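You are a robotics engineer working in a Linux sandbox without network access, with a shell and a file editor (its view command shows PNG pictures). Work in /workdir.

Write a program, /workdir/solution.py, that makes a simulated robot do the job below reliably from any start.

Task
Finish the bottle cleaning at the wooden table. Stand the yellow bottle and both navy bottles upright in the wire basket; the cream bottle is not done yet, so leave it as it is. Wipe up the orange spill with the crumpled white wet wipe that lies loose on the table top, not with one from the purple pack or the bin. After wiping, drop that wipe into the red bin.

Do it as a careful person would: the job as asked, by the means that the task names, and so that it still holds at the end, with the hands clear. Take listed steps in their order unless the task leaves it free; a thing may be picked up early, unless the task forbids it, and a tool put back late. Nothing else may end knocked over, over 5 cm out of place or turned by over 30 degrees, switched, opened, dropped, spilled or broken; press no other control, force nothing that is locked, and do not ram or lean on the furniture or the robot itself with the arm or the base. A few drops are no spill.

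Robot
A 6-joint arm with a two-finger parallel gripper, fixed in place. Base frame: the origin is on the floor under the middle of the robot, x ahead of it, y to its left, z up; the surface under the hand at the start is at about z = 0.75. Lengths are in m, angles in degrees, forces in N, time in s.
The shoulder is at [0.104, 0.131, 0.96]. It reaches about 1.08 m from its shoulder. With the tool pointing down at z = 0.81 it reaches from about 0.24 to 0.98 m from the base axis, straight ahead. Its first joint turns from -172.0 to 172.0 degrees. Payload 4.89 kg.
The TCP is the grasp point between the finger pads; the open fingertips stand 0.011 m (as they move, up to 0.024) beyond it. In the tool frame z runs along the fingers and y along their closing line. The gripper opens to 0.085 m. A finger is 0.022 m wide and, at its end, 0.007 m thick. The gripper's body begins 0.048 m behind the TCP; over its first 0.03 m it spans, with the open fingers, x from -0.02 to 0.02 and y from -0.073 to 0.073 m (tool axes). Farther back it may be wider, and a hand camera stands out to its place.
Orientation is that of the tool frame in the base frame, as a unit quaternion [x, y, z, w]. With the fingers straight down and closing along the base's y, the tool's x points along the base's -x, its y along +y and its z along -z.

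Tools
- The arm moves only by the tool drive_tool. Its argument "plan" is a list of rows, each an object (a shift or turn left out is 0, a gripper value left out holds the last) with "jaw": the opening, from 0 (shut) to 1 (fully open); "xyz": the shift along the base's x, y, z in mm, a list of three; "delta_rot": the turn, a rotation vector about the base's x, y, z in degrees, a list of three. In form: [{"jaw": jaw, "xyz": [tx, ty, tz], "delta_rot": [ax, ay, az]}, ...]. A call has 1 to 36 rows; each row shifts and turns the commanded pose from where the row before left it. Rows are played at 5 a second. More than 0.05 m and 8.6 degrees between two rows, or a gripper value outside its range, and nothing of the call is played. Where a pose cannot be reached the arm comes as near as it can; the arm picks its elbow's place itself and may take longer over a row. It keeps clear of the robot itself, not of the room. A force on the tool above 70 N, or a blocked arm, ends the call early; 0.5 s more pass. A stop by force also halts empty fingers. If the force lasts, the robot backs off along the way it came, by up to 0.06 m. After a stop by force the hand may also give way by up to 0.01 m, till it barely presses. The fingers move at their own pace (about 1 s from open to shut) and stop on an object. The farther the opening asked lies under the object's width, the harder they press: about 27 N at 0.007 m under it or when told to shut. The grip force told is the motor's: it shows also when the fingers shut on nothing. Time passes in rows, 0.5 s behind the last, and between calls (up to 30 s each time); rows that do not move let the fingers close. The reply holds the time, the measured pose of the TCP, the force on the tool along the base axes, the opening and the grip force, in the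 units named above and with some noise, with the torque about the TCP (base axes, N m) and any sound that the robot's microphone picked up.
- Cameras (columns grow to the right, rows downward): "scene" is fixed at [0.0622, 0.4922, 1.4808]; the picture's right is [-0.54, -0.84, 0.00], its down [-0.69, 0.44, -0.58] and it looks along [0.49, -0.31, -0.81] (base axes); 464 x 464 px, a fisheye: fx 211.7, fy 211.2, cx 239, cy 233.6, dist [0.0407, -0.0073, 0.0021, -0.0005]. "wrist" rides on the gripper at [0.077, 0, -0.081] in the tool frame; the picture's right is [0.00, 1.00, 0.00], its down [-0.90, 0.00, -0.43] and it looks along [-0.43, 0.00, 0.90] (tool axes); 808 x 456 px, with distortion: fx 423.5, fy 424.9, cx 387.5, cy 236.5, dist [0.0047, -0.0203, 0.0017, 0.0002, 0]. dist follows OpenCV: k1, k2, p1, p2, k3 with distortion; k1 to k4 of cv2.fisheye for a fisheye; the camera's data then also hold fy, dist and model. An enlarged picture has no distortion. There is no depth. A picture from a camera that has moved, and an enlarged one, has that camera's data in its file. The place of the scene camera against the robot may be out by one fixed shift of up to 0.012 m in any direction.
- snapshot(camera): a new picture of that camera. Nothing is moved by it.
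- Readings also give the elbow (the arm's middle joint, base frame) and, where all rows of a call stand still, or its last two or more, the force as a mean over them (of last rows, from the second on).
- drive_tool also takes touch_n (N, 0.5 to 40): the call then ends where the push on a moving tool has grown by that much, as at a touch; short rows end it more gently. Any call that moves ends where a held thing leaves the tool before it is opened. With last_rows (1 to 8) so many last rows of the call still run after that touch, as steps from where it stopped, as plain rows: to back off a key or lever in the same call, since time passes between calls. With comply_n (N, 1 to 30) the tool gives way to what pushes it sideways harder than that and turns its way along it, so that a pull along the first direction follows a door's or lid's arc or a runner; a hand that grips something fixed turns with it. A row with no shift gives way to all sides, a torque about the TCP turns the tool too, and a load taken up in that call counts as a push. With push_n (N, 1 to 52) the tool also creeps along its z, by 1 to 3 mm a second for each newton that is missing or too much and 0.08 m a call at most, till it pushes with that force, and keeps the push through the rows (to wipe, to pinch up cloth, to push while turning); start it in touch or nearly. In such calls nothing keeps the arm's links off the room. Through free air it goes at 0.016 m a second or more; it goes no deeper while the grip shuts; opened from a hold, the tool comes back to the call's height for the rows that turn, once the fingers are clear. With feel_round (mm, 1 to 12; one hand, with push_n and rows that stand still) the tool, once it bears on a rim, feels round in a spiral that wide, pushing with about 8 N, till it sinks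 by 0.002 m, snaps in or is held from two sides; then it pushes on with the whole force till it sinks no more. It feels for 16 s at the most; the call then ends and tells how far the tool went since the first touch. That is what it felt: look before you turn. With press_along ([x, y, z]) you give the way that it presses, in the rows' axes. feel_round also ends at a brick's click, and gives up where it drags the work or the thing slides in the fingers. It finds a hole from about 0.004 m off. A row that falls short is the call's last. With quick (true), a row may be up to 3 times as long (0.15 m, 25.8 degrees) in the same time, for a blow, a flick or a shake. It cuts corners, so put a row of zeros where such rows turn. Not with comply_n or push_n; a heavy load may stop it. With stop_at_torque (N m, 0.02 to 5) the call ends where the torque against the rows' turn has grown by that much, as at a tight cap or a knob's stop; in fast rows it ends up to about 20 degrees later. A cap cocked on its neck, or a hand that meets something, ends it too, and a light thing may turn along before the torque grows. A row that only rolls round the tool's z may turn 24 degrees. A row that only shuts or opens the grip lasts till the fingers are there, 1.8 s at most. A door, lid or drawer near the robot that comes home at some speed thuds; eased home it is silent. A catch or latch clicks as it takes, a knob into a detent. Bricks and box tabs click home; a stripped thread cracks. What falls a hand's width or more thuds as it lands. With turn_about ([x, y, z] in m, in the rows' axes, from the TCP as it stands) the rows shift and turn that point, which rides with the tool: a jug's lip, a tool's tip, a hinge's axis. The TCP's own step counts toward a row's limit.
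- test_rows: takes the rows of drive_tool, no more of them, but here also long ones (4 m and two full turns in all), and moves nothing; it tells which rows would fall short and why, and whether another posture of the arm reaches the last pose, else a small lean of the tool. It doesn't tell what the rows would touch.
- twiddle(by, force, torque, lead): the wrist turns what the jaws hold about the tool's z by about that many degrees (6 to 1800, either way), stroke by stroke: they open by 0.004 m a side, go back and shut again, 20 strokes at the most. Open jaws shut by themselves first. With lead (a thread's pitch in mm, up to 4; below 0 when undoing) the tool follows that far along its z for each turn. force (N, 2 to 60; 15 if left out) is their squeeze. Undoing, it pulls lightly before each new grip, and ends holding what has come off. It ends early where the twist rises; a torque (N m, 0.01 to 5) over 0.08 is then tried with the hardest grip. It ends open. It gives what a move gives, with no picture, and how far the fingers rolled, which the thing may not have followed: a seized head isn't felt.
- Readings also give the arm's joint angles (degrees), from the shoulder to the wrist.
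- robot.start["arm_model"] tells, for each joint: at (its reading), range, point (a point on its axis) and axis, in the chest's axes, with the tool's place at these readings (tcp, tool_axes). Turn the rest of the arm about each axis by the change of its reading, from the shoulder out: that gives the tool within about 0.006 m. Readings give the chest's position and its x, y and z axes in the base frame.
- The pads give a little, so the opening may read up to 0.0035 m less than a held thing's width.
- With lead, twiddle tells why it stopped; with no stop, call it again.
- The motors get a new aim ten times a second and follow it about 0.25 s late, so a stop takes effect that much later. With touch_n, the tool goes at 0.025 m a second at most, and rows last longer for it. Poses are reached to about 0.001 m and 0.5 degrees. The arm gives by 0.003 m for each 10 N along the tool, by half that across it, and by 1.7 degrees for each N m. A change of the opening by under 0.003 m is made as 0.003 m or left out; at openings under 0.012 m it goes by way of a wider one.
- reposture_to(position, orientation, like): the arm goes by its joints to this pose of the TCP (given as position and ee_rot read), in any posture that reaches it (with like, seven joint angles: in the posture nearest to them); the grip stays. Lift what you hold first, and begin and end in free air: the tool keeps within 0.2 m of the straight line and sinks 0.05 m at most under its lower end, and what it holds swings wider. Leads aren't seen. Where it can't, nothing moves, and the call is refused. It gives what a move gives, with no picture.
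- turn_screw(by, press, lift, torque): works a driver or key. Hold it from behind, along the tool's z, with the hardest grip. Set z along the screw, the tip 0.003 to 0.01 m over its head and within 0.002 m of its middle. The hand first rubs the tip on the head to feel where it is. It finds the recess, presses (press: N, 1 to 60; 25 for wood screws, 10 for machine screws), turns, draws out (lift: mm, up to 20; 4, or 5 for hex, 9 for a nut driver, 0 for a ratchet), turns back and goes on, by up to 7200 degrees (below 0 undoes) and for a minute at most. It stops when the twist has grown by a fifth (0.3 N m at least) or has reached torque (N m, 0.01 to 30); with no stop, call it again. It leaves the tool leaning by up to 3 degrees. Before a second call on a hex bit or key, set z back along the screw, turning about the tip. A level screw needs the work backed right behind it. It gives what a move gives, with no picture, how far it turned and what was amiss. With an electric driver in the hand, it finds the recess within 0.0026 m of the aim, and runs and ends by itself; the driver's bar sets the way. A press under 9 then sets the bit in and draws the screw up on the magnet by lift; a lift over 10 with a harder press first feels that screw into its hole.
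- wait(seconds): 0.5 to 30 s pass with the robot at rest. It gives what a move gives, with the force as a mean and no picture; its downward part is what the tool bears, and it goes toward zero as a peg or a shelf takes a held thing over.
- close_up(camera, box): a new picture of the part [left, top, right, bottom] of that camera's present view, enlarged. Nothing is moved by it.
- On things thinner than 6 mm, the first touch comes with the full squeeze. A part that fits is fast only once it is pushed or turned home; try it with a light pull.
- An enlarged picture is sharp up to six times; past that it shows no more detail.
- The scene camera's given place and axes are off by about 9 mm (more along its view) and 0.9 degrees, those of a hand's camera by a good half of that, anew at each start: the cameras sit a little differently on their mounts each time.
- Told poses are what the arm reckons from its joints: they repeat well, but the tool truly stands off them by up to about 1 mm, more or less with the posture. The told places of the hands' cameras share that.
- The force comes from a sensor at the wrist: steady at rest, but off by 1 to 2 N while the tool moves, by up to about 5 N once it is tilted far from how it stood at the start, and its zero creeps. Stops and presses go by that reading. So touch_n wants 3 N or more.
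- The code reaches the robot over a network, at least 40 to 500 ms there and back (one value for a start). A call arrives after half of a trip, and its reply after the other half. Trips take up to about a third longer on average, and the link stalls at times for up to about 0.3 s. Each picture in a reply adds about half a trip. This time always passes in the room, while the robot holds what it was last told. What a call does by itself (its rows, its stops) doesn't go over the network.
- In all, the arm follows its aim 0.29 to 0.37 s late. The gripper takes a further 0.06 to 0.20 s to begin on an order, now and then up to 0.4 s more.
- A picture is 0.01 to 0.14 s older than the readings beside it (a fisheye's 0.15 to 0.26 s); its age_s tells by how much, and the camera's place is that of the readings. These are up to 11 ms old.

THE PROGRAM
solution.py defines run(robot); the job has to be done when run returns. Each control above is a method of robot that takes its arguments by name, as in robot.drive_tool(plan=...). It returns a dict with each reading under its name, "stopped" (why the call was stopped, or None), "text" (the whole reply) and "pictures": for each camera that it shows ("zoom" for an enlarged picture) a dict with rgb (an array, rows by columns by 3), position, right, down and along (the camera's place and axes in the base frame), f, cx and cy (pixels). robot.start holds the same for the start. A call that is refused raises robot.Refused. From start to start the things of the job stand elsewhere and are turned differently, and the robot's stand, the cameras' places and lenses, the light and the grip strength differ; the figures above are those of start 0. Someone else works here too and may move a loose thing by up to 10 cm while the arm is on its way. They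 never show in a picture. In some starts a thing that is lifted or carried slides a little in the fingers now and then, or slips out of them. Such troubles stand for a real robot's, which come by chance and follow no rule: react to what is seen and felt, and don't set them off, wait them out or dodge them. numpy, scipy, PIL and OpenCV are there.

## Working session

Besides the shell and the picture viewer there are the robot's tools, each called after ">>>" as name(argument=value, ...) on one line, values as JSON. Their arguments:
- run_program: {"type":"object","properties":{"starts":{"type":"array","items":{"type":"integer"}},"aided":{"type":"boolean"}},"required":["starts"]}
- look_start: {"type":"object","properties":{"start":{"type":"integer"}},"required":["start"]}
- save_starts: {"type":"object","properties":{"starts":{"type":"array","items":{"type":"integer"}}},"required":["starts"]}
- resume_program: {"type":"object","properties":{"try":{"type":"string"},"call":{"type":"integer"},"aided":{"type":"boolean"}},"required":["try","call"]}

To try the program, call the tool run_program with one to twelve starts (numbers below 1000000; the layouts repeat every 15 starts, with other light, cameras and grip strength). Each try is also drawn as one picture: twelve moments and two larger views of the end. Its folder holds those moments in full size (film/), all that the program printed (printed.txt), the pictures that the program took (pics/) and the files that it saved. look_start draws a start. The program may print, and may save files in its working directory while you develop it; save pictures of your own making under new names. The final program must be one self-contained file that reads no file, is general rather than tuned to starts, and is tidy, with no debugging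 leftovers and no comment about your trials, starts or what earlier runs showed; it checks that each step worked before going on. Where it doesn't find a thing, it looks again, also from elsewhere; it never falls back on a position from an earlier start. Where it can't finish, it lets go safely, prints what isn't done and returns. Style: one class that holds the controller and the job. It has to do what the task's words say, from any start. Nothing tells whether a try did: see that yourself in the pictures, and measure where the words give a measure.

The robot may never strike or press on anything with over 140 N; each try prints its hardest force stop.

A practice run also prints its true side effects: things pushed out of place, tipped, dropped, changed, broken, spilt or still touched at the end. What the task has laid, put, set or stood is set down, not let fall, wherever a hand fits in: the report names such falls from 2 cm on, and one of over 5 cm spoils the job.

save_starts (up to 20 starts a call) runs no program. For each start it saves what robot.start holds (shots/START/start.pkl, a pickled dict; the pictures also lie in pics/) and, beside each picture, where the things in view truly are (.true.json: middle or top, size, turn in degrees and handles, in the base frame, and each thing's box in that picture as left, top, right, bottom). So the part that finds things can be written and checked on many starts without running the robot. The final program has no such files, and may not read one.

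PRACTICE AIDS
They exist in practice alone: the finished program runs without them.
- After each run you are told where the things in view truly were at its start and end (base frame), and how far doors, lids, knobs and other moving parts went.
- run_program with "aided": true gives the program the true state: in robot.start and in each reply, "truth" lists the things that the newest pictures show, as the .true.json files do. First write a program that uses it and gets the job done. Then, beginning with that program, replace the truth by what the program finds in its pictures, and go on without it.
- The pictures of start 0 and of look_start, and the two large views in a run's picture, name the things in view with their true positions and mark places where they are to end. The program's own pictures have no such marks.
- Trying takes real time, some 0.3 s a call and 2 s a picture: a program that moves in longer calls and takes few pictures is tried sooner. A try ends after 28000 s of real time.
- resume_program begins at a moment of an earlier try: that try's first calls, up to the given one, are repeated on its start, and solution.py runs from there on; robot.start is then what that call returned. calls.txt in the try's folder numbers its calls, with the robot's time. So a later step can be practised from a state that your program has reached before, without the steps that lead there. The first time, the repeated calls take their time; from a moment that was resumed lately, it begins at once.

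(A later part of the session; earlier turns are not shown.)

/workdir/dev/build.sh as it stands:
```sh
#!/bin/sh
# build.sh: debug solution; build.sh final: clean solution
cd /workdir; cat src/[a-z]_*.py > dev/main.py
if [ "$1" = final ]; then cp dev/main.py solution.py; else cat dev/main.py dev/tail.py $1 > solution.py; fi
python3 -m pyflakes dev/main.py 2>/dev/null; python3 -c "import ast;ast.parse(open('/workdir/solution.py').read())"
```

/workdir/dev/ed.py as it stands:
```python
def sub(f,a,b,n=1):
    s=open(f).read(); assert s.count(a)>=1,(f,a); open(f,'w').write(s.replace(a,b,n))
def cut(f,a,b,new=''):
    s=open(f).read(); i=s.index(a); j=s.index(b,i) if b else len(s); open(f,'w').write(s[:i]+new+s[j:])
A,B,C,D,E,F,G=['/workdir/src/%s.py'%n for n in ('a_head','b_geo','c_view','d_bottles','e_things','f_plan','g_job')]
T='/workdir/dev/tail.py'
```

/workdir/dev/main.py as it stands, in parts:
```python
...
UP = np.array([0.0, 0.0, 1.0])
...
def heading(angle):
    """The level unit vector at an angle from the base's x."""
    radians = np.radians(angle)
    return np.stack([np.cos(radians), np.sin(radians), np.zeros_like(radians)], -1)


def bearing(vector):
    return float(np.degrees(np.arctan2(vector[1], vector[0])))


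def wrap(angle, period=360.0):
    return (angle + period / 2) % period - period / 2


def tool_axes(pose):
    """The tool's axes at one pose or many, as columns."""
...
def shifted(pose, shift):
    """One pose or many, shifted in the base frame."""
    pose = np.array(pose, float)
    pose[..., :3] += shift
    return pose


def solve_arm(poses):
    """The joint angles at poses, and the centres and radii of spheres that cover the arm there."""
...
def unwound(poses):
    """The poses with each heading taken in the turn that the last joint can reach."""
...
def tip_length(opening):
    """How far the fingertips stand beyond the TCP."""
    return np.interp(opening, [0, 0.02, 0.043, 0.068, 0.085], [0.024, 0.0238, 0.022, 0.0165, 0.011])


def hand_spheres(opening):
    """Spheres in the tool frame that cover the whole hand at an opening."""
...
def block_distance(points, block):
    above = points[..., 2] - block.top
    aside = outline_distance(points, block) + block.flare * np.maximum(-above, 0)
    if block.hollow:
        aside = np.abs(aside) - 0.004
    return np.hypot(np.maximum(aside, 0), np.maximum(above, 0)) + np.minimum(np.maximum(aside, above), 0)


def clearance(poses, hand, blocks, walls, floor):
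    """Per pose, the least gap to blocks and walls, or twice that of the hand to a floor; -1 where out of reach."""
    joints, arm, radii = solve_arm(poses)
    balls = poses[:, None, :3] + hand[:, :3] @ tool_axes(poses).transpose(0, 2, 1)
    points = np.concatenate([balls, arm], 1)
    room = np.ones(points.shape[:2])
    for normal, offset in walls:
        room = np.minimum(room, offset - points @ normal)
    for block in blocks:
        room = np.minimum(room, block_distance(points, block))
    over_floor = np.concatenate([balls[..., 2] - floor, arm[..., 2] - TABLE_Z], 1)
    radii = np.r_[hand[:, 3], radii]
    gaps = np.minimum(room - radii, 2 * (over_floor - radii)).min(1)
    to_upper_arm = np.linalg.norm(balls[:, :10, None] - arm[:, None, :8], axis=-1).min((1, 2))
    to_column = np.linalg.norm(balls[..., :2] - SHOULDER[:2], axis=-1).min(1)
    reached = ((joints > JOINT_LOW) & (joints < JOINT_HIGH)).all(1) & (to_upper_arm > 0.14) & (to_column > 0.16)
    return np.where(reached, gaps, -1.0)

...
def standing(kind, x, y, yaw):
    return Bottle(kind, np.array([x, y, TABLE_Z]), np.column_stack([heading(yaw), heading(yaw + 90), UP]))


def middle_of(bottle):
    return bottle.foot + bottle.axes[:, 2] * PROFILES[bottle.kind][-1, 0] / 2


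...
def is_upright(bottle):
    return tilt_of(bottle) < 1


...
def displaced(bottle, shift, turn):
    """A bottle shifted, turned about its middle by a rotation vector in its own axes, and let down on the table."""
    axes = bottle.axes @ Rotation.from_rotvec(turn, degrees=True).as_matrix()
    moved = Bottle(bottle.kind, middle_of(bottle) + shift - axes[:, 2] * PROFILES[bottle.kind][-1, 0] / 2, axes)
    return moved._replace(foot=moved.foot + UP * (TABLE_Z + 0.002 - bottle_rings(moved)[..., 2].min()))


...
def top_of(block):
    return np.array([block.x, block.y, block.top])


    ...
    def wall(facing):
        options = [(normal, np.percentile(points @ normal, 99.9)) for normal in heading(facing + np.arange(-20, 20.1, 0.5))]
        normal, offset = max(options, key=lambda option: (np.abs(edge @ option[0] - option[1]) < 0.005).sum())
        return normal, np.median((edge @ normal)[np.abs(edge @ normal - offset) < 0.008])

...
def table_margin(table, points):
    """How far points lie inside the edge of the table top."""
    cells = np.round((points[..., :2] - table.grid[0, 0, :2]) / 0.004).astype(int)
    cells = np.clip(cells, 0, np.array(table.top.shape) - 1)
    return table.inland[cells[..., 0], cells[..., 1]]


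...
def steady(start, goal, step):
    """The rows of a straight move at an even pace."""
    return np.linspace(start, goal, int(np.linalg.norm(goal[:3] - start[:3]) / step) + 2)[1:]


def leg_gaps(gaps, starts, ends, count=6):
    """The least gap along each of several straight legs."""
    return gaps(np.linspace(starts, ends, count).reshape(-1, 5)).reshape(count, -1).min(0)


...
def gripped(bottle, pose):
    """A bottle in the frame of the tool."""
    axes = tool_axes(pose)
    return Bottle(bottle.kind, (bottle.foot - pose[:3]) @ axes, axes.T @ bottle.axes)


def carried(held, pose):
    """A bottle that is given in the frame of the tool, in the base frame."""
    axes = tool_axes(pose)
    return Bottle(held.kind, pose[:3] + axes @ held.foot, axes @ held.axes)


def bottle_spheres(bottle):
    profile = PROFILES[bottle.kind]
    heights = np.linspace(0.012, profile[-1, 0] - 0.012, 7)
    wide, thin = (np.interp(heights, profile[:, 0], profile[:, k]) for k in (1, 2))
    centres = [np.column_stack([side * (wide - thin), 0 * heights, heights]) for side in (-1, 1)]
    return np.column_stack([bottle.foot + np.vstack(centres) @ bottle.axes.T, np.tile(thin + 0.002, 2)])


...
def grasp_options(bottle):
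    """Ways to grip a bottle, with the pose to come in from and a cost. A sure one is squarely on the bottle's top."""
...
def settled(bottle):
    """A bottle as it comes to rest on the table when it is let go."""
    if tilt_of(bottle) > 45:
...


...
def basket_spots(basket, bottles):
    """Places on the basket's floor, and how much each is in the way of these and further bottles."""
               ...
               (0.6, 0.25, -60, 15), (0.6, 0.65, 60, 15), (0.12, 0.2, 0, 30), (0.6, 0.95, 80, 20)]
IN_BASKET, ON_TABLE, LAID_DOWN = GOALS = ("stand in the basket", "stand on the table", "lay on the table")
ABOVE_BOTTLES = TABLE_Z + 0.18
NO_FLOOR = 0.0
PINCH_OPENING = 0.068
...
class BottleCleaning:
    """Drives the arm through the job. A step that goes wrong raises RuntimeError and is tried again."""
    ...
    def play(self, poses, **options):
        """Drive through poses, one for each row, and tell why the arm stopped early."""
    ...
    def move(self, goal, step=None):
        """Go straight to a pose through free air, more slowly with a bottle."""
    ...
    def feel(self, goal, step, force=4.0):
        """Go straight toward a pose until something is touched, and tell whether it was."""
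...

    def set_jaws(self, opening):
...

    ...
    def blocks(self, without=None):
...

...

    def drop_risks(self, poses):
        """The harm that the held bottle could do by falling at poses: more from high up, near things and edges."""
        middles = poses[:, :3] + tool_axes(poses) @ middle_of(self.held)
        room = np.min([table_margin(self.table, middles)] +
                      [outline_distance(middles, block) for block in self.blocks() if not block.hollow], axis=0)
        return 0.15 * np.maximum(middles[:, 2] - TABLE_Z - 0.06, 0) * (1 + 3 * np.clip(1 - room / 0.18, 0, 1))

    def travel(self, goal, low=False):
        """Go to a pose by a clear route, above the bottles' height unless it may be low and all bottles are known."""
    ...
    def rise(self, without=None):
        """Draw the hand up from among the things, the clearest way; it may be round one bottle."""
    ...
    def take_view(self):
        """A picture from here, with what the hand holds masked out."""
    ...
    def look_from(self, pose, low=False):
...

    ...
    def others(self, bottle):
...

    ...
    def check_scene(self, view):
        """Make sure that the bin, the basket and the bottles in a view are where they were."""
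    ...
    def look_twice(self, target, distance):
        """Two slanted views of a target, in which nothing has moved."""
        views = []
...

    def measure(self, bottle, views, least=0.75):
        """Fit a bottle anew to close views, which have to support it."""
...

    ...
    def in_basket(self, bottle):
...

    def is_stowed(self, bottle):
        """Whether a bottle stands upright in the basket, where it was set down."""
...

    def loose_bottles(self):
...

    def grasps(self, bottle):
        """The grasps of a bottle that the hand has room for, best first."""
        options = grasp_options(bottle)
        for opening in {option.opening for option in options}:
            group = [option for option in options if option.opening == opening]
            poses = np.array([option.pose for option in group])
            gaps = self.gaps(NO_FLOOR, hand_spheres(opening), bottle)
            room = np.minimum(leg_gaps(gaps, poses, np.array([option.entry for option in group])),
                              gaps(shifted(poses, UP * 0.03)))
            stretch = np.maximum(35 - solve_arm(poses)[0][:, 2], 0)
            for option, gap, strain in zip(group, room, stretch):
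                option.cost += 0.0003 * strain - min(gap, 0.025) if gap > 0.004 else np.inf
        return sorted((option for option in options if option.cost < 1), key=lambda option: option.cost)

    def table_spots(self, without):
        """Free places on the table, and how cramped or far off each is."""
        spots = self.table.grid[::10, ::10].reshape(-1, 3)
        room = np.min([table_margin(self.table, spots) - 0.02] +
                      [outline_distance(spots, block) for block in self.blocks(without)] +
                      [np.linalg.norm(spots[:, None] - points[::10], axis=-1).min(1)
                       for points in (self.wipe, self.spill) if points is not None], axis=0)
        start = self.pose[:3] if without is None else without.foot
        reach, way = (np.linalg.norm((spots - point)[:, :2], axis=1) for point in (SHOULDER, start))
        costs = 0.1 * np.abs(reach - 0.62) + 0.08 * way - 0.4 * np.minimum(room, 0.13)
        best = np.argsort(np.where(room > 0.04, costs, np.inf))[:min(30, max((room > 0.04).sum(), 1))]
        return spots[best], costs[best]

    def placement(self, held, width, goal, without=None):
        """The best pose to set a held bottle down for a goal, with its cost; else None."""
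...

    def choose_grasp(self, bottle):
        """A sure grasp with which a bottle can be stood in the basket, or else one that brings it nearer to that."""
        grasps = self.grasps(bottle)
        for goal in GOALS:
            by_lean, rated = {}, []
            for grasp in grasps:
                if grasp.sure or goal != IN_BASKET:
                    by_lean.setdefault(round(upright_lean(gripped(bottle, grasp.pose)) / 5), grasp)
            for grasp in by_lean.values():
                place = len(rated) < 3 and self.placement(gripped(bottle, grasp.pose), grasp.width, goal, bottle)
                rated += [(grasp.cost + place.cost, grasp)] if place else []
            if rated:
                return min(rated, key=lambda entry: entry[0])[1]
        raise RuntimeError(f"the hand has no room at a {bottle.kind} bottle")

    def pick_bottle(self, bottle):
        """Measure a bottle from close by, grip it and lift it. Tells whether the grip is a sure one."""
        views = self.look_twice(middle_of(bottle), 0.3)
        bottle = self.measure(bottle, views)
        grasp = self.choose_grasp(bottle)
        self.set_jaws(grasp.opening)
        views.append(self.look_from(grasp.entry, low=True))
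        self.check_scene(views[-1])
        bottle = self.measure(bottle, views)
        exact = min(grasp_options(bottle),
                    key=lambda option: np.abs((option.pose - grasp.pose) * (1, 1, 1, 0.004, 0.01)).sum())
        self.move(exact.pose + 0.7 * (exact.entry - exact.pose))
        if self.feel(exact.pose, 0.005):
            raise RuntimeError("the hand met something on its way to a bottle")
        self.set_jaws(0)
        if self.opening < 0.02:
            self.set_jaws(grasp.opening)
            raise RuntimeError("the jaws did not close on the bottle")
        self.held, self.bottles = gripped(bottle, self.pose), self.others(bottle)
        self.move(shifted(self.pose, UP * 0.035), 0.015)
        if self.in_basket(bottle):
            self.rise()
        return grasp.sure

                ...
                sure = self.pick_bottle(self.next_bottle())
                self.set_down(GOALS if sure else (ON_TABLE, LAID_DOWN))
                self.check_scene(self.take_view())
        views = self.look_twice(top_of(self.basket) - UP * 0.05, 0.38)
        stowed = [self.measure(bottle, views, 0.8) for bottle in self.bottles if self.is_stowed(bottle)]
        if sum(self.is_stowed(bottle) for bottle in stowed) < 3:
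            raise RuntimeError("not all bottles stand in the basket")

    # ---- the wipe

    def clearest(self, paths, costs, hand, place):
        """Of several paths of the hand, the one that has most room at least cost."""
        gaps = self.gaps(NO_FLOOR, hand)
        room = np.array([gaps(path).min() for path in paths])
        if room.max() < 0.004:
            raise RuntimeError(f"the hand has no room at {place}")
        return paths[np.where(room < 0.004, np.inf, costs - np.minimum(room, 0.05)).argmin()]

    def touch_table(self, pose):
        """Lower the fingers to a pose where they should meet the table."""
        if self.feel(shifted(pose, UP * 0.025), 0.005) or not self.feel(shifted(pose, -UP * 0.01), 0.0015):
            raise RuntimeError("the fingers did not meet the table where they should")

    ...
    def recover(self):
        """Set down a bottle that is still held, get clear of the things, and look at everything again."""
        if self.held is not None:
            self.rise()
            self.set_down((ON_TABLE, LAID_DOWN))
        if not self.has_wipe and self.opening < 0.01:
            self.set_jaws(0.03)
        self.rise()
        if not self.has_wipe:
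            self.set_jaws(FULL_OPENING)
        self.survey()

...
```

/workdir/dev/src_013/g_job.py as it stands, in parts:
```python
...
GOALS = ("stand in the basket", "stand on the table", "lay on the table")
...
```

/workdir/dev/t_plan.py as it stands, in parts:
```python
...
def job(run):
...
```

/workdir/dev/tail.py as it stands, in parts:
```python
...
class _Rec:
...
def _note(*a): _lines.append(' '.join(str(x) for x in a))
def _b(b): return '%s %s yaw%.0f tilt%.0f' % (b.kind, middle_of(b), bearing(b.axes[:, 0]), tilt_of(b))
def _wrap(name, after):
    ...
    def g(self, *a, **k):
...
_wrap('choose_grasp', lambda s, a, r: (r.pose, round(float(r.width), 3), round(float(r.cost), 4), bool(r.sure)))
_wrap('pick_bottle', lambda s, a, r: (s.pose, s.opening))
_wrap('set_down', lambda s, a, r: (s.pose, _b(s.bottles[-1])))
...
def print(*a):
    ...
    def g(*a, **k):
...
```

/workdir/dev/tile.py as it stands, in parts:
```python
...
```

```bash
cd /workdir/dev; python3 - <<'E'
from ed import *
cut(G,'    def grasps(self','    def table_spots','''    def grasps(self, bottle, shift=0):
        """The grasps of a bottle, or of it after a shift, that the hand has room for, best first."""
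        options = grasp_options(bottle._replace(foot=bottle.foot + shift))
        for opening in {option.opening for option in options}:
            group = [option for option in options if option.opening == opening]
            poses = np.array([option.pose for option in group])
            gaps = self.gaps(NO_FLOOR, hand_spheres(opening), bottle)
            room = np.minimum(leg_gaps(gaps, poses, np.array([option.entry for option in group])),
                              gaps(shifted(poses, UP * 0.03)))
            stretch = np.maximum(35 - solve_arm(poses)[0][:, 2], 0)
            for option, gap, strain in zip(group, room, stretch):
                option.cost += 0.0003 * strain - min(gap, 0.025) if gap > 0.004 else np.inf
        return sorted((option for option in options if option.cost < 1), key=lambda option: option.cost)

''')
cut(G,'    def pick_bottle','    # ---- the wipe','''    def pick_bottle(self, bottle, grasp, views):
        """Go to a bottle, measure it once more, grip it and lift it."""
        self.set_jaws(grasp.opening)
        view = self.look_from(grasp.entry, low=True)
        self.check_scene(view)
        bottle = self.measure(bottle, views + [view])
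        exact = min(grasp_options(bottle),
                    key=lambda option: np.abs((option.pose - grasp.pose) * (1, 1, 1, 0.004, 0.01)).sum())
        self.move(exact.pose + 0.7 * (exact.entry - exact.pose))
        if self.feel(exact.pose, 0.005):
            raise RuntimeError("the hand met something on its way to a bottle")
        self.set_jaws(0)
        if self.opening < 0.02:
            self.set_jaws(grasp.opening)
            raise RuntimeError("the jaws did not close on the bottle")
        self.held, self.bottles = gripped(bottle, self.pose), self.others(bottle)
        self.move(shifted(self.pose, UP * 0.035), 0.015)
        if self.in_basket(bottle):
            self.rise()

    def set_down(self, goals):
        """Carry the held bottle to the first goal that has room, lower it until it rests, and let go."""
        place = next(filter(None, (self.placement(self.held, self.opening, goal) for goal in goals)), None)
        if place is None:
            raise RuntimeError("there is no room to set the bottle down")
        if place.goal == IN_BASKET:
            self.check_scene(self.look_from(shifted(place.pose, UP * 0.19), low=True))
            self.move(shifted(place.pose, UP * 0.045))
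        else:
            self.travel(shifted(place.pose, UP * 0.05), low=True)
        self.feel(shifted(place.pose, -UP * 0.06), 0.0025)
        bottle = settled(carried(self.held, self.pose))
        self.set_jaws(self.opening + 0.022)
        self.held = None
        self.bottles.append(bottle)
        self.stowed_spots.append(bottle.foot)
        self.rise(bottle)

    def move_bottle(self, bottle, goals):
        """Measure a bottle from close by and, if the hand has room, take it to a goal."""
        views = self.look_twice(middle_of(bottle), 0.3)
        bottle = self.measure(bottle, views)
        if self.grasps(bottle):
            grasp = self.choose_grasp(bottle, goals)
            self.pick_bottle(bottle, grasp, views)
            self.set_down(goals if grasp.sure else TABLE_GOALS)
            self.check_scene(self.take_view())

    def way_out(self, bottle):
        """A free shift that brings a fallen bottle to where it can be gripped; else None."""
        spheres, rated = bottle_spheres(bottle), []
        for turn, length in product(range(0, 360, 30), (0.025, 0.05, 0.08)):
            shift = heading(turn) * length
            points = spheres[:, :3] + np.linspace(0, shift, 5)[:, None]
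            room = (room_at(points, self.blocks(bottle), self.table.walls) - spheres[:, 3]).min(1)
            if room.min() > min(room[0], 0) - 0.002 and table_margin(self.table, middle_of(bottle) + shift) > 0.05:
                rated += [(grasp.cost + 0.05 * length, turn, length) for grasp in self.grasps(bottle, shift)[:1]]
        return heading(min(rated)[1]) * min(rated)[2] if rated else None

    def drag(self, bottle, shift):
        """Press lightly on a fallen bottle with the shut fingertips and draw it along."""
        turn, lean, along = np.array(list(product(range(-180, 180, 15), range(-30, 31, 10), (0, -0.025, 0.025)))).T
        poses = np.column_stack([middle_of(bottle) + along[:, None] * bottle.axes[:, 2] + UP * 0.02, turn, lean])
        poses = unwound(shifted(poses, -tool_axes(poses)[..., 2] * tip_length(0)))
        paths = np.concatenate([np.linspace(shifted(poses, UP * 0.18), poses, 7, axis=1),
                                np.linspace(poses, shifted(poses, shift), 4, axis=1)], axis=1)
        costs = 0.0002 * np.abs(lean) + 0.3 * np.abs(along)
        path = self.clearest(paths, costs, hand_spheres(0), "a fallen bottle", bottle)
        self.set_jaws(0)
        self.check_scene(self.look_from(path[0], low=True))
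        self.move(shifted(path[6], UP * 0.04))
        if not self.feel(shifted(path[6], -UP * 0.02), 0.0025):
            raise RuntimeError("the fingers did not meet the fallen bottle")
        self.play(steady(self.pose, shifted(self.pose, shift), 0.005), push_n=5, press_along=[0, 0, -1])
        self.rise(bottle)
        self.bottles = self.others(bottle) + [bottle._replace(foot=bottle.foot + shift)]

    def make_room(self, bottle):
        """Draw a bottle that cannot be gripped into the open, or else take its nearest neighbour away."""
        shift = None if is_upright(bottle) else self.way_out(bottle)
        neighbours = [other for other in self.others(bottle) if other.kind != "cream" and self.grasps(other)
                      and np.linalg.norm(middle_of(other) - middle_of(bottle)) < 0.25]
        if is_upright(bottle) and self.in_basket(bottle):
            self.stowed_spots.append(bottle.foot)
        elif shift is not None:
            self.drag(bottle, shift)
        elif neighbours:
            self.move_bottle(min(neighbours, key=lambda other: np.linalg.norm(middle_of(other) - middle_of(bottle))),
                             TABLE_GOALS)
        else:
            raise RuntimeError(f"the hand has no room at a {bottle.kind} bottle")

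    def effort(self, bottle):
        """The order in which loose bottles are taken: those astray in the basket first, then the easiest."""
        return not self.in_basket(bottle), min((grasp.cost for grasp in self.grasps(bottle)), default=np.inf)

    def stow_bottles(self):
        """Stand the bottles in the basket, and see from two sides that all stand there."""
        if self.basket is None:
            raise RuntimeError("the basket is not to be seen")
        for _ in range(10):
            bottle = min(self.loose_bottles(), key=self.effort, default=None)
            if bottle is None:
                break
            if self.grasps(bottle):
                self.move_bottle(bottle, GOALS)
            else:
                self.make_room(bottle)
        views = self.look_twice(top_of(self.basket) - UP * 0.05, 0.38)
        stowed = [self.measure(bottle, views, 0.8) for bottle in self.bottles if self.is_stowed(bottle)]
        if sum(self.is_stowed(bottle) for bottle in stowed) < 3:
            raise RuntimeError("not all bottles stand in the basket")

''')
sub(G,'''    def choose_grasp(self, bottle):''','''    def choose_grasp(self, bottle, goals):''')
sub(G,'''        for goal in GOALS:
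            by_lean''','''        for goal in goals:
            by_lean''')
sub(G,'''        raise RuntimeError(f"the hand has no room at a {bottle.kind} bottle")

    def pick_bottle''','''        raise RuntimeError(f"there is no room to set a {bottle.kind} bottle down")

    def pick_bottle''')
sub(G,'self.set_down((ON_TABLE, LAID_DOWN))','self.set_down(TABLE_GOALS)')
sub(G,'''"lay on the table")
''','''"lay on the table")
TABLE_GOALS = (ON_TABLE, LAID_DOWN)
''')
# move clearest to the motion part
cut(G,'    def clearest','    def touch_table','')
sub(G,'    def drop_risks','''    def clearest(self, paths, costs, hand, place, without=None):
        """Of several paths of the hand, the one that has most room at least cost."""
        gaps = self.gaps(NO_FLOOR, hand, without)
        room = np.array([gaps(path).min() for path in paths])
        if room.max() < 0.004:
            raise RuntimeError(f"the hand has no room at {place}")
        return paths[np.where(room < 0.004, np.inf, costs - np.minimum(room, 0.05)).argmin()]

    def drop_risks''')
sub(B,'''def clearance(''','''def room_at(points, blocks, walls):
    """How far points lie from the nearest block or wall."""
    distances = [offset - points @ normal for normal, offset in walls] + [block_distance(points, block) for block in blocks]
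    return np.min([np.ones(points.shape[:-1]), *distances], axis=0)


def clearance(''')
cut(B,'''    points = np.concatenate([balls, arm], 1)''','''    over_floor =''','''    room = room_at(np.concatenate([balls, arm], 1), blocks, walls)
''')
sub(T,"_wrap('pick_bottle',","_wrap('way_out', lambda s, a, r: (_b(a[0]), r))\n_wrap('drag', lambda s, a, r: (s.pose,))\n_wrap('pick_bottle',")
E
cd ..; sh dev/build.sh; cd dev; cat > t_lie.py <<'E'
from rp import *
from t_plan import job
j,L=job('013_start30');rng=np.random.default_rng(int(sys.argv[1]));base=list(j.bottles);j.surveyed=True
cream=[b for b in base if b.kind=='cream'];mode=sys.argv[2]
def free(b):
    s=bottle_spheres(b)
    return (room_at(s[:,:3],j.blocks(),j.table.walls)-s[:,3]).min()>-.004 and table_margin(j.table,middle_of(b))>.015
class Stop(Exception): pass
def stop(*a,**k): raise Stop()
j.set_jaws=stop
for n in range(int(sys.argv[3])):
    while True:
        j.bottles=list(cream);kind=rng.choice(['navy','yellow']);tilt=90
        if mode=='basket':
            sp=basket_spots(j.basket,[])[0];k=rng.integers(3)
            j.bottles+=[standing('navy',*sp[i][:2],rng.uniform(0,180)) for i in (1,33)[:k]]
            xy=top_of(j.basket)[:2]+rng.uniform(-.12,.12,2)
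            if rng.random()<.3: tilt=rng.uniform(20,60)
        else: xy=rng.uniform(.45,1.08),rng.uniform(-.5,.4)
        b=displaced(standing(kind,*xy,rng.uniform(-180,180)),0,(tilt,0,0))
        s=bottle_spheres(b)
        if tilt<90 and (room_at(s[-1:,:3],j.blocks(),[])-s[-1:,3]).min()>.004: continue
        if free(b) and j.in_basket(b)==(mode=='basket'): break
    j.bottles.append(b);j.held=None;j.opening=.085;j.pose=np.array([.6,0,1.2,0,0.]);t=time.time()
    rel=middle_of(b)-top_of(j.basket)
    s='%s %s %4.0f t%.0f n%d'%(kind[0],np.round([rel@heading(j.basket.yaw),rel@heading(j.basket.yaw+90)],3) if mode=='basket' else middle_of(b)[:2],wrap(bearing(b.axes[:,2])-j.basket.yaw),tilt,len(j.bottles)-2)
    if not j.grasps(b):
        w=j.way_out(b);r=''
        if w is not None:
            try: j.drag(b,w)
            except Stop: r='drag ok'
            except RuntimeError as e: r=e
        print(s,'NO GRASP',w,r,round(time.time()-t,1));continue
    try: g=j.choose_grasp(b,GOALS)
    except RuntimeError as e: print(s,e);continue
    print(s,'grasp',g.pose[3:].round(),'h%.3f'%((g.pose[:3]-b.foot)@b.axes[:,2]),g.sure,round(time.time()-t,1))
E
python3 t_lie.py 1 basket 40
```

```text
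y [-0.041  0.024]  156 t90 n1 grasp [ 61. -30.] h0.051 False 0.4
n [-0.016  0.013]  142 t90 n2 NO GRASP None  0.6
n [0.044 0.011]  -21 t90 n0 NO GRASP [-0.   -0.05  0.  ] drag ok 1.6
n [0.041 0.007]   23 t90 n1 grasp [-71. -20.] h0.100 False 0.3
y [-0.038  0.003] -151 t90 n0 grasp [-66. -20.] h0.074 False 0.5
y [0.012 0.011]   16 t90 n0 grasp [-79. -10.] h0.050 False 0.3
y [ 0.019 -0.022]    8 t90 n0 NO GRASP [-0.022 -0.013  0.   ] drag ok 1.8
y [ 0.031 -0.017]    1 t90 n1 NO GRASP None  0.5
y [0.011 0.045]   21 t57 n0 NO GRASP [0.05 0.   0.  ] drag ok 1.6
n [-0.013  0.023]   18 t90 n0 grasp [-77. -10.] h0.050 False 0.4
y [-0.028  0.009]  -44 t90 n2 NO GRASP None  0.5
n [ 0.001 -0.017]  -48 t90 n0 grasp [ 37. -30.] h0.050 False 0.5
n [-0.038  0.02 ] -149 t23 n1 grasp [-64.   0.] h0.165 True 0.4
n [-0.011  0.048]  170 t90 n0 NO GRASP [0.05 0.   0.  ] drag ok 1.7
y [ 0.025 -0.003] -165 t90 n1 grasp [-79. -20.] h0.049 False 0.3
n [ 0.044 -0.013]   42 t90 n1 grasp [-52. -10.] h0.100 False 0.4
y [-0.032  0.005]  130 t90 n1 NO GRASP [0.   0.05 0.  ] drag ok 1.0
n [0.023 0.032]  170 t90 n1 NO GRASP None  1.1
y [0.014 0.044]    5 t90 n1 NO GRASP None  0.6
y [0.076 0.001]   75 t90 n1 NO GRASP None  0.1
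n [-0.055  0.057]   35 t41 n2 NO GRASP None  0.1
y [-0.021 -0.049] -179 t90 n0 NO GRASP [-0.05  0.    0.  ] the hand has no room at a fallen bottle 1.5
n [-0.037  0.018]    1 t90 n0 grasp [-94. -25.] h0.124 False 0.3
n [0.005 0.014]  -11 t90 n0 NO GRASP [ 0.013 -0.022  0.   ] drag ok 1.8
n [-0.04  -0.017]  180 t90 n0 grasp [-95.   5.] h0.125 False 0.3
n [-0.008 -0.001]  -42 t90 n1 grasp [ 43. -10.] h0.100 False 0.4
n [-0.011  0.004]  -23 t90 n0 grasp [ 62. -20.] h0.100 False 0.3
n [0.077 0.027]   90 t48 n1 NO GRASP [ 0.025 -0.043  0.   ] drag ok 1.3
n [ 0.018 -0.028]  168 t58 n1 grasp [-107.   10.] h0.126 False 0.4
n [0.069 0.035]  -24 t49 n1 NO GRASP [-0.   -0.08  0.  ] drag ok 1.4
y [ 0.02  -0.039] -149 t51 n1 NO GRASP [-0.043  0.025  0.   ] drag ok 1.0
y [-0.033 -0.001] -121 t90 n0 grasp [-36. -30.] h0.049 False 0.4
y [0.019 0.011]  -40 t90 n0 grasp [ 45. -20.] h0.074 False 0.3
y [-0.019  0.023] -178 t90 n0 NO GRASP [0.025 0.043 0.   ] drag ok 2.1
y [ 0.023 -0.014]  165 t90 n0 grasp [-110.  -30.] h0.099 False 0.3
n [ 0.036 -0.039]   14 t90 n1 NO GRASP None  0.1
n [0.018 0.01 ]  155 t90 n0 grasp [ 60. -30.] h0.100 False 0.3
n [-0.015 -0.05 ]  177 t90 n0 NO GRASP [-0.05  0.    0.  ] drag ok 1.5
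n [-0.013  0.021]   13 t90 n0 grasp [-81. -10.] h0.050 False 0.3
y [-0.02   0.007]  129 t90 n1 grasp [ 34. -15.] h0.051 False 0.3
```

```bash
cd /workdir; cat > /tmp/exp.py <<'E'

# practice only: let a bottle fall into the basket, and the wipe onto the table, to exercise the recovery
_st = {}
_lf, _tr, _init = BottleCleaning.look_from, BottleCleaning.travel, BottleCleaning.__init__
def _i(self, robot):
    _init(self, robot); _st.clear(); rng = np.random.default_rng(int(robot.start['pictures']['wrist']['rgb'].sum()))
    _st.update(n=0, k=rng.integers(1, 4), w=0, kw=rng.integers(1, 6), rng=rng); _note('plan', _st['k'], _st['kw'])
def _l(self, pose, low=False):
    v = _lf(self, pose, low)
    if self.held is not None:
        _st['n'] += 1
        if _st['n'] == _st['k']:
            p = self.pose.copy(); p[4] += 25 if p[4] < 10 else -25
            p[:3] += middle_of(carried(self.held, self.pose)) - middle_of(carried(self.held, p))
            self.move(p); self.set_jaws(.07); self.set_jaws(0); _note('LET FALL'); self.move(shifted(p, UP * .01))
    return v
def _t(self, goal, low=False):
    _tr(self, goal, low)
    if self.has_wipe:
        _st['w'] += 1
        if _st['w'] == _st['kw']:
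            self.set_jaws(.06); self.set_jaws(0); _note('LET WIPE FALL', self.pose)
BottleCleaning.look_from, BottleCleaning.travel, BottleCleaning.__init__ = _l, _t, _i
E
sh dev/build.sh /tmp/exp.py
```

```text
(no output)
```

>>> run_program(starts=[56,57,58,59], aided=true)

```text
start 56: the program ran to its end; ended at 1010 s after 379 calls; force stops 0; side effects: none; picture: runs/018_start56/film.png
truly, at the start (base frame, m): yellow bottle middle [0.814, -0.054, 0.827], turned 48.0 degrees; basket top [0.385, -0.331, 0.755], turned 63.0 degrees; navy bottle middle [1.027, -0.322, 0.834], turned -2.0 degrees; navy bottle middle [0.94, -0.464, 0.834], turned -84.0 degrees; wet wipe middle [0.728, -0.286, 0.759], its own corners [[0.74, -0.267, 0.756], [0.775, -0.245, 0.753], [0.68, -0.333, 0.772], [0.688, -0.345, 0.75]], 27% lying open; red bin middle [0.527, 0.227, 0.871], turned -158.0 degrees; stained wipe middle [0.494, 0.185, 0.975], its own corners [[0.477, 0.187, 0.972], [0.443, 0.174, 0.955], [0.57, 0.168, 0.985], [0.559, 0.215, 0.966]], 29% lying open; dried wipe wad middle [0.489, 0.19, 0.95], turned -166.0 degrees; dried wipe wad middle [0.571, 0.184, 0.952], turned -13.0 degrees
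truly, at the end (base frame, m): yellow bottle middle [0.381, -0.39, 0.832], turned 43.0 degrees; basket top [0.385, -0.331, 0.755], turned 63.0 degrees; navy bottle middle [0.321, -0.359, 0.839], turned -107.0 degrees; navy bottle middle [0.403, -0.245, 0.839], turned -30.0 degrees; red bin middle [0.527, 0.227, 0.871], turned -158.0 degrees; navy bottle lid middle [0.403, -0.246, 0.927], turned to -0.0 degrees (shut 0.0, open 150.0); navy bottle lid middle [0.32, -0.359, 0.927], turned to -0.0 degrees (shut 0.0, open 150.0); yellow bottle lid middle [0.381, -0.39, 0.912], turned to -0.0 degrees (shut 0.0, open 150.0); wire basket middle [0.385, -0.331, 0.825], turned 63.0 degrees; dried wipe wad middle [0.486, 0.178, 0.95], turned -167.0 degrees
truly, parts that move: yellow bottle lid turns from 0 (shut) to 150 (open) degrees: -0 at the start, -0 to -0 on the way, -0 at the end; navy bottle lid turns from 0 (shut) to 150 (open) degrees: -0 at the start, -0 to -0 on the way, -0 at the end; navy bottle lid turns from 0 (shut) to 150 (open) degrees: -0 at the start, -0 to -0 on the way, -0 at the end; cream bottle lid turns from 0 (shut) to 150 (open) degrees: -0 at the start, -0 to -0 on the way, -0 at the end; navy bottle lid turns from 0 (shut) to 150 (open) degrees: -0 at the start, -0 to 0.2 on the way, -0 at the end; navy bottle lid turns from 0 (shut) to 150 (open) degrees: 0 at the start, 0 to 0 on the way, 0 at the end; navy bottle lid turns from 0 (shut) to 150 (open) degrees: 0 at the start, 0 to 0 on the way, 0 at the end; navy bottle lid turns from 0 (shut) to 150 (open) degrees: 0 at the start, 0 to 0 on the way, 0 at the end
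Trouble: what the hand held has slipped out.
Trouble: what the hand held has slipped out.
Trouble: what the hand held has slipped out.
Trouble: the fingers did not meet the fallen bottle.
Trouble: the wipe is not between the fingers.
The job is done.

start 57: the program ran to its end; ended at 713 s after 304 calls; force stops 0; side effects: navy bottle was dropped, not set down; navy bottle was let fall 16 cm into its place; picture: runs/018_start57/film.png
truly, at the start (base frame, m): yellow bottle middle [0.901, 0.147, 0.827], turned -175.0 degrees; basket top [0.453, -0.426, 0.755], turned -106.0 degrees; navy bottle middle [0.83, -0.132, 0.834], turned 154.0 degrees; navy bottle middle [0.933, -0.225, 0.834], turned -84.0 degrees; wet wipe middle [0.729, -0.286, 0.759], its own corners [[0.74, -0.267, 0.756], [0.775, -0.244, 0.753], [0.68, -0.333, 0.772], [0.688, -0.345, 0.75]], 27% lying open; red bin middle [0.443, 0.127, 0.871], turned -24.0 degrees
truly, at the end (base frame, m): yellow bottle middle [0.489, -0.376, 0.832], turned 179.0 degrees; basket top [0.453, -0.426, 0.755], turned -106.0 degrees; navy bottle middle [0.45, -0.512, 0.839], turned 150.0 degrees; navy bottle middle [0.394, -0.467, 0.839], turned -123.0 degrees; wet wipe middle [0.653, -0.358, 0.757], its own corners [[0.615, -0.357, 0.751], [0.644, -0.357, 0.756], [0.722, -0.359, 0.754], [0.668, -0.41, 0.752]], 20% lying open; red bin middle [0.443, 0.127, 0.871], turned -24.0 degrees; yellow bottle lid middle [0.489, -0.376, 0.912], turned to -0.0 degrees (shut 0.0, open 150.0); navy bottle lid middle [0.393, -0.467, 0.927], turned to -0.0 degrees (shut 0.0, open 150.0); navy bottle lid middle [0.45, -0.512, 0.927], turned to -0.0 degrees (shut 0.0, open 150.0); wire basket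 middle [0.453, -0.426, 0.825], turned -106.0 degrees; dried wipe wad middle [0.451, 0.068, 0.951], turned -23.0 degrees; stained wipe middle [0.418, 0.092, 0.981], its own corners [[0.404, 0.105, 0.974], [0.358, 0.135, 0.978], [0.468, 0.032, 0.99], [0.486, 0.07, 0.968]], 31% lying open; dried wipe wad middle [0.439, 0.071, 0.908], turned 13.0 degrees; dried wipe wad middle [0.382, 0.119, 0.951], turned -111.0 degrees
truly, parts that move: navy bottle lid turns from 0 (shut) to 150 (open) degrees: -0 at the start, -0 to 0.2 on the way, -0 at the end; cream bottle lid turns from 0 (shut) to 150 (open) degrees: -0 at the start, -0 to -0 on the way, -0 at the end; yellow bottle lid turns from 0 (shut) to 150 (open) degrees: -0 at the start, -0 to 0.2 on the way, -0 at the end; navy bottle lid turns from 0 (shut) to 150 (open) degrees: -0 at the start, -0 to -0 on the way, -0 at the end; navy bottle lid turns from 0 (shut) to 150 (open) degrees: -0 at the start, -0 to -0 on the way, -0 at the end; navy bottle lid turns from 0 (shut) to 150 (open) degrees: -0 at the start, -0 to -0 on the way, -0 at the end; navy bottle lid turns from 0 (shut) to 150 (open) degrees: -0 at the start, -0 to -0 on the way, -0 at the end; navy bottle lid turns from 0 (shut) to 150 (open) degrees: -0 at the start, -0 to -0 on the way, -0 at the end
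Trouble: what the hand held has slipped out.
Trouble: the bin is not where it was.
Trouble: the wipe is not between the fingers.
Trouble: the wipe does not show in the bin.
Trouble: the wipe does not show in the bin.
Trouble: the wipe does not show in the bin.
Not done: binning the wipe.

start 58: the program ran to its end; ended at 717 s after 271 calls; force stops 0; side effects: yellow bottle was dropped, not set down; navy bottle was dropped, not set down; yellow bottle was let fall 11 cm into its place; navy bottle was let fall 19 cm into its place; picture: runs/018_start58/film.png
truly, at the start (base frame, m): yellow bottle middle [1.011, -0.093, 0.827], turned -69.0 degrees; basket top [0.325, -0.487, 0.755], turned -103.0 degrees; navy bottle middle [0.896, -0.218, 0.834], turned -6.0 degrees; navy bottle middle [0.871, -0.465, 0.834], turned 142.0 degrees; wet wipe middle [0.678, -0.336, 0.759], its own corners [[0.69, -0.317, 0.756], [0.725, -0.295, 0.753], [0.63, -0.383, 0.772], [0.638, -0.395, 0.75]], 27% lying open; red bin middle [0.433, 0.078, 0.871], turned 8.0 degrees; stained wipe middle [0.43, 0.034, 0.981], its own corners [[0.412, 0.038, 0.974], [0.357, 0.04, 0.978], [0.504, 0.01, 0.99], [0.5, 0.052, 0.967]], 30% lying open; stained wipe middle [0.43, 0.119, 0.981], its own corners [[0.448, 0.115, 0.976], [0.502, 0.106, 0.98], [0.363, 0.155, 0.992], [0.36, 0.117, 0.96]], 30% lying open; dried wipe wad middle [0.471, 0.032, 0.951], turned 10.0 degrees; dried wipe wad middle [0.479, 0.115, 0.952], turned -8.0 degrees; dried wipe wad middle [0.386, 0.039, 0.951], turned -79.0 degrees; dried wipe wad middle [0.395, 0.125, 0.951], turned 131.0 degrees; dried wipe wad middle [0.48, 0.107, 0.908], turned 173.0 degrees; dried wipe wad middle [0.459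, 0.028, 0.908], turned 45.0 degrees; dried wipe wad middle [0.384, 0.045, 0.907], turned 91.0 degrees; dried wipe wad middle [0.481, 0.098, 0.864], turned 58.0 degrees
truly, at the end (base frame, m): yellow bottle middle [0.293, -0.423, 0.832], turned -133.0 degrees; basket top [0.325, -0.487, 0.755], turned -103.0 degrees; navy bottle middle [0.363, -0.386, 0.839], turned -61.0 degrees; navy bottle middle [0.284, -0.566, 0.839], turned -30.0 degrees; red bin middle [0.433, 0.078, 0.871], turned 8.0 degrees; navy bottle lid middle [0.362, -0.387, 0.927], turned to -0.0 degrees (shut 0.0, open 150.0); yellow bottle lid middle [0.292, -0.423, 0.912], turned to -0.0 degrees (shut 0.0, open 150.0); navy bottle lid middle [0.284, -0.566, 0.927], turned to -0.0 degrees (shut 0.0, open 150.0); wire basket middle [0.325, -0.487, 0.825], turned -103.0 degrees; stained wipe middle [0.433, 0.034, 0.98], its own corners [[0.414, 0.037, 0.973], [0.36, 0.039, 0.979], [0.507, 0.011, 0.989], [0.502, 0.052, 0.967]], 32% lying open; dried wipe wad middle [0.388, 0.037, 0.951], turned -78.0 degrees; dried wipe wad middle [0.474, 0.032, 0.951], turned 10.0 degrees
truly, parts that move: cream bottle lid turns from 0 (shut) to 150 (open) degrees: -0 at the start, -0 to -0 on the way, -0 at the end; navy bottle lid turns from 0 (shut) to 150 (open) degrees: -0 at the start, -0 to -0 on the way, -0 at the end; navy bottle lid turns from 0 (shut) to 150 (open) degrees: -0 at the start, -0 to -0 on the way, -0 at the end; navy bottle lid turns from 0 (shut) to 150 (open) degrees: -0 at the start, -0 to -0 on the way, -0 at the end; yellow bottle lid turns from 0 (shut) to 150 (open) degrees: -0 at the start, -0 to 0.1 on the way, -0 at the end; navy bottle lid turns from 0 (shut) to 150 (open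) degrees: -0 at the start, -0 to -0 on the way, -0 at the end; navy bottle lid turns from 0 (shut) to 150 (open) degrees: 0 at the start, 0 to 0 on the way, 0 at the end; navy bottle lid turns from 0 (shut) to 150 (open) degrees: 0 at the start, 0 to 0 on the way, 0 at the end
Trouble: what the hand held has slipped out.
Trouble: a yellow bottle is not where it was.
Trouble: the wipe is not between the fingers.
The job is done.

start 59: the program ran to its end; ended at 1927 s after 788 calls; force stops 0; side effects: none; picture: runs/018_start59/film.png
truly, at the start (base frame, m): yellow bottle middle [1.02, 0.067, 0.827], turned -151.0 degrees; basket top [0.391, -0.351, 0.755], turned -103.0 degrees; navy bottle middle [1.006, -0.22, 0.834], turned -12.0 degrees; navy bottle middle [0.935, -0.4, 0.834], turned 112.0 degrees; wet wipe middle [0.728, -0.286, 0.759], its own corners [[0.74, -0.267, 0.756], [0.775, -0.245, 0.753], [0.68, -0.333, 0.772], [0.688, -0.345, 0.75]], 27% lying open; red bin middle [0.532, 0.196, 0.871], turned -115.0 degrees; stained wipe middle [0.568, 0.176, 0.981], its own corners [[0.555, 0.163, 0.976], [0.517, 0.123, 0.98], [0.634, 0.212, 0.992], [0.604, 0.235, 0.96]], 30% lying open; dried wipe wad middle [0.538, 0.137, 0.952], turned -131.0 degrees; stained wipe middle [0.498, 0.225, 0.981], its own corners [[0.511, 0.236, 0.974], [0.545, 0.28, 0.977], [0.433, 0.181, 0.989], [0.472, 0.157, 0.972]], 31% lying open; dried wipe wad middle [0.471, 0.191, 0.951], turned -114.0 degrees; dried wipe wad middle [0.531, 0.14, 0.908], turned 50.0 degrees; dried wipe wad middle [0.593, 0.202, 0.951], turned 8.0 degrees; dried wipe wad middle [0.475, 0.201, 0.908], turned -79.0 degrees; dried wipe wad middle [0.526, 0.257, 0.951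], turned 156.0 degrees; dried wipe wad middle [0.592, 0.195, 0.908], turned -71.0 degrees; dried wipe wad middle [0.522, 0.145, 0.864], turned -65.0 degrees
truly, at the end (base frame, m): yellow bottle middle [0.356, -0.313, 0.832], turned -118.0 degrees; navy bottle middle [0.393, -0.438, 0.839], turned 153.0 degrees; navy bottle middle [0.433, -0.275, 0.839], turned 140.0 degrees; wet wipe middle [0.469, -0.031, 0.755], its own corners [[0.476, -0.038, 0.752], [0.49, 0.002, 0.75], [0.425, -0.069, 0.778], [0.443, -0.086, 0.75]], 18% lying open; red bin middle [0.532, 0.196, 0.871], turned -115.0 degrees; navy bottle lid middle [0.433, -0.275, 0.927], turned to -0.0 degrees (shut 0.0, open 150.0); yellow bottle lid middle [0.356, -0.313, 0.912], turned to -0.0 degrees (shut 0.0, open 150.0); navy bottle lid middle [0.393, -0.438, 0.927], turned to -0.0 degrees (shut 0.0, open 150.0); wire basket middle [0.391, -0.351, 0.825], turned -103.0 degrees; dried wipe wad middle [0.538, 0.137, 0.952], turned -131.0 degrees; dried wipe wad middle [0.471, 0.191, 0.951], turned -114.0 degrees
truly, parts that move: cream bottle lid turns from 0 (shut) to 150 (open) degrees: -0 at the start, -0 to -0 on the way, -0 at the end; navy bottle lid turns from 0 (shut) to 150 (open) degrees: -0 at the start, -0 to -0 on the way, -0 at the end; navy bottle lid turns from 0 (shut) to 150 (open) degrees: -0 at the start, -0 to -0 on the way, -0 at the end; yellow bottle lid turns from 0 (shut) to 150 (open) degrees: -0 at the start, -0 to 0.2 on the way, -0 at the end; navy bottle lid turns from 0 (shut) to 150 (open) degrees: -0 at the start, -0 to 0.1 on the way, -0 at the end; navy bottle lid turns from 0 (shut) to 150 (open) degrees: 0 at the start, 0 to 0 on the way, 0 at the end; navy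 bottle lid turns from 0 (shut) to 150 (open) degrees: -0 at the start, -0 to -0 on the way, -0 at the end; navy bottle lid turns from 0 (shut) to 150 (open) degrees: 0 at the start, 0 to 0 on the way, 0 at the end
Trouble: what the hand held has slipped out.
Trouble: a navy bottle is not where it was.
Trouble: a navy bottle is not where it was.
Trouble: not all bottles stand in the basket.
Trouble: not all bottles stand in the basket.
Trouble: not all bottles stand in the basket.
Trouble: not all bottles stand in the basket.
Trouble: a navy bottle is not where it was.
Trouble: the wipe is not between the fingers.
Trouble: the wipe does not show in the bin.
Trouble: the wipe does not show in the bin.
Trouble: the wipe does not show in the bin.
Trouble: the wipe does not show in the bin.
Not done: binning the wipe.
```

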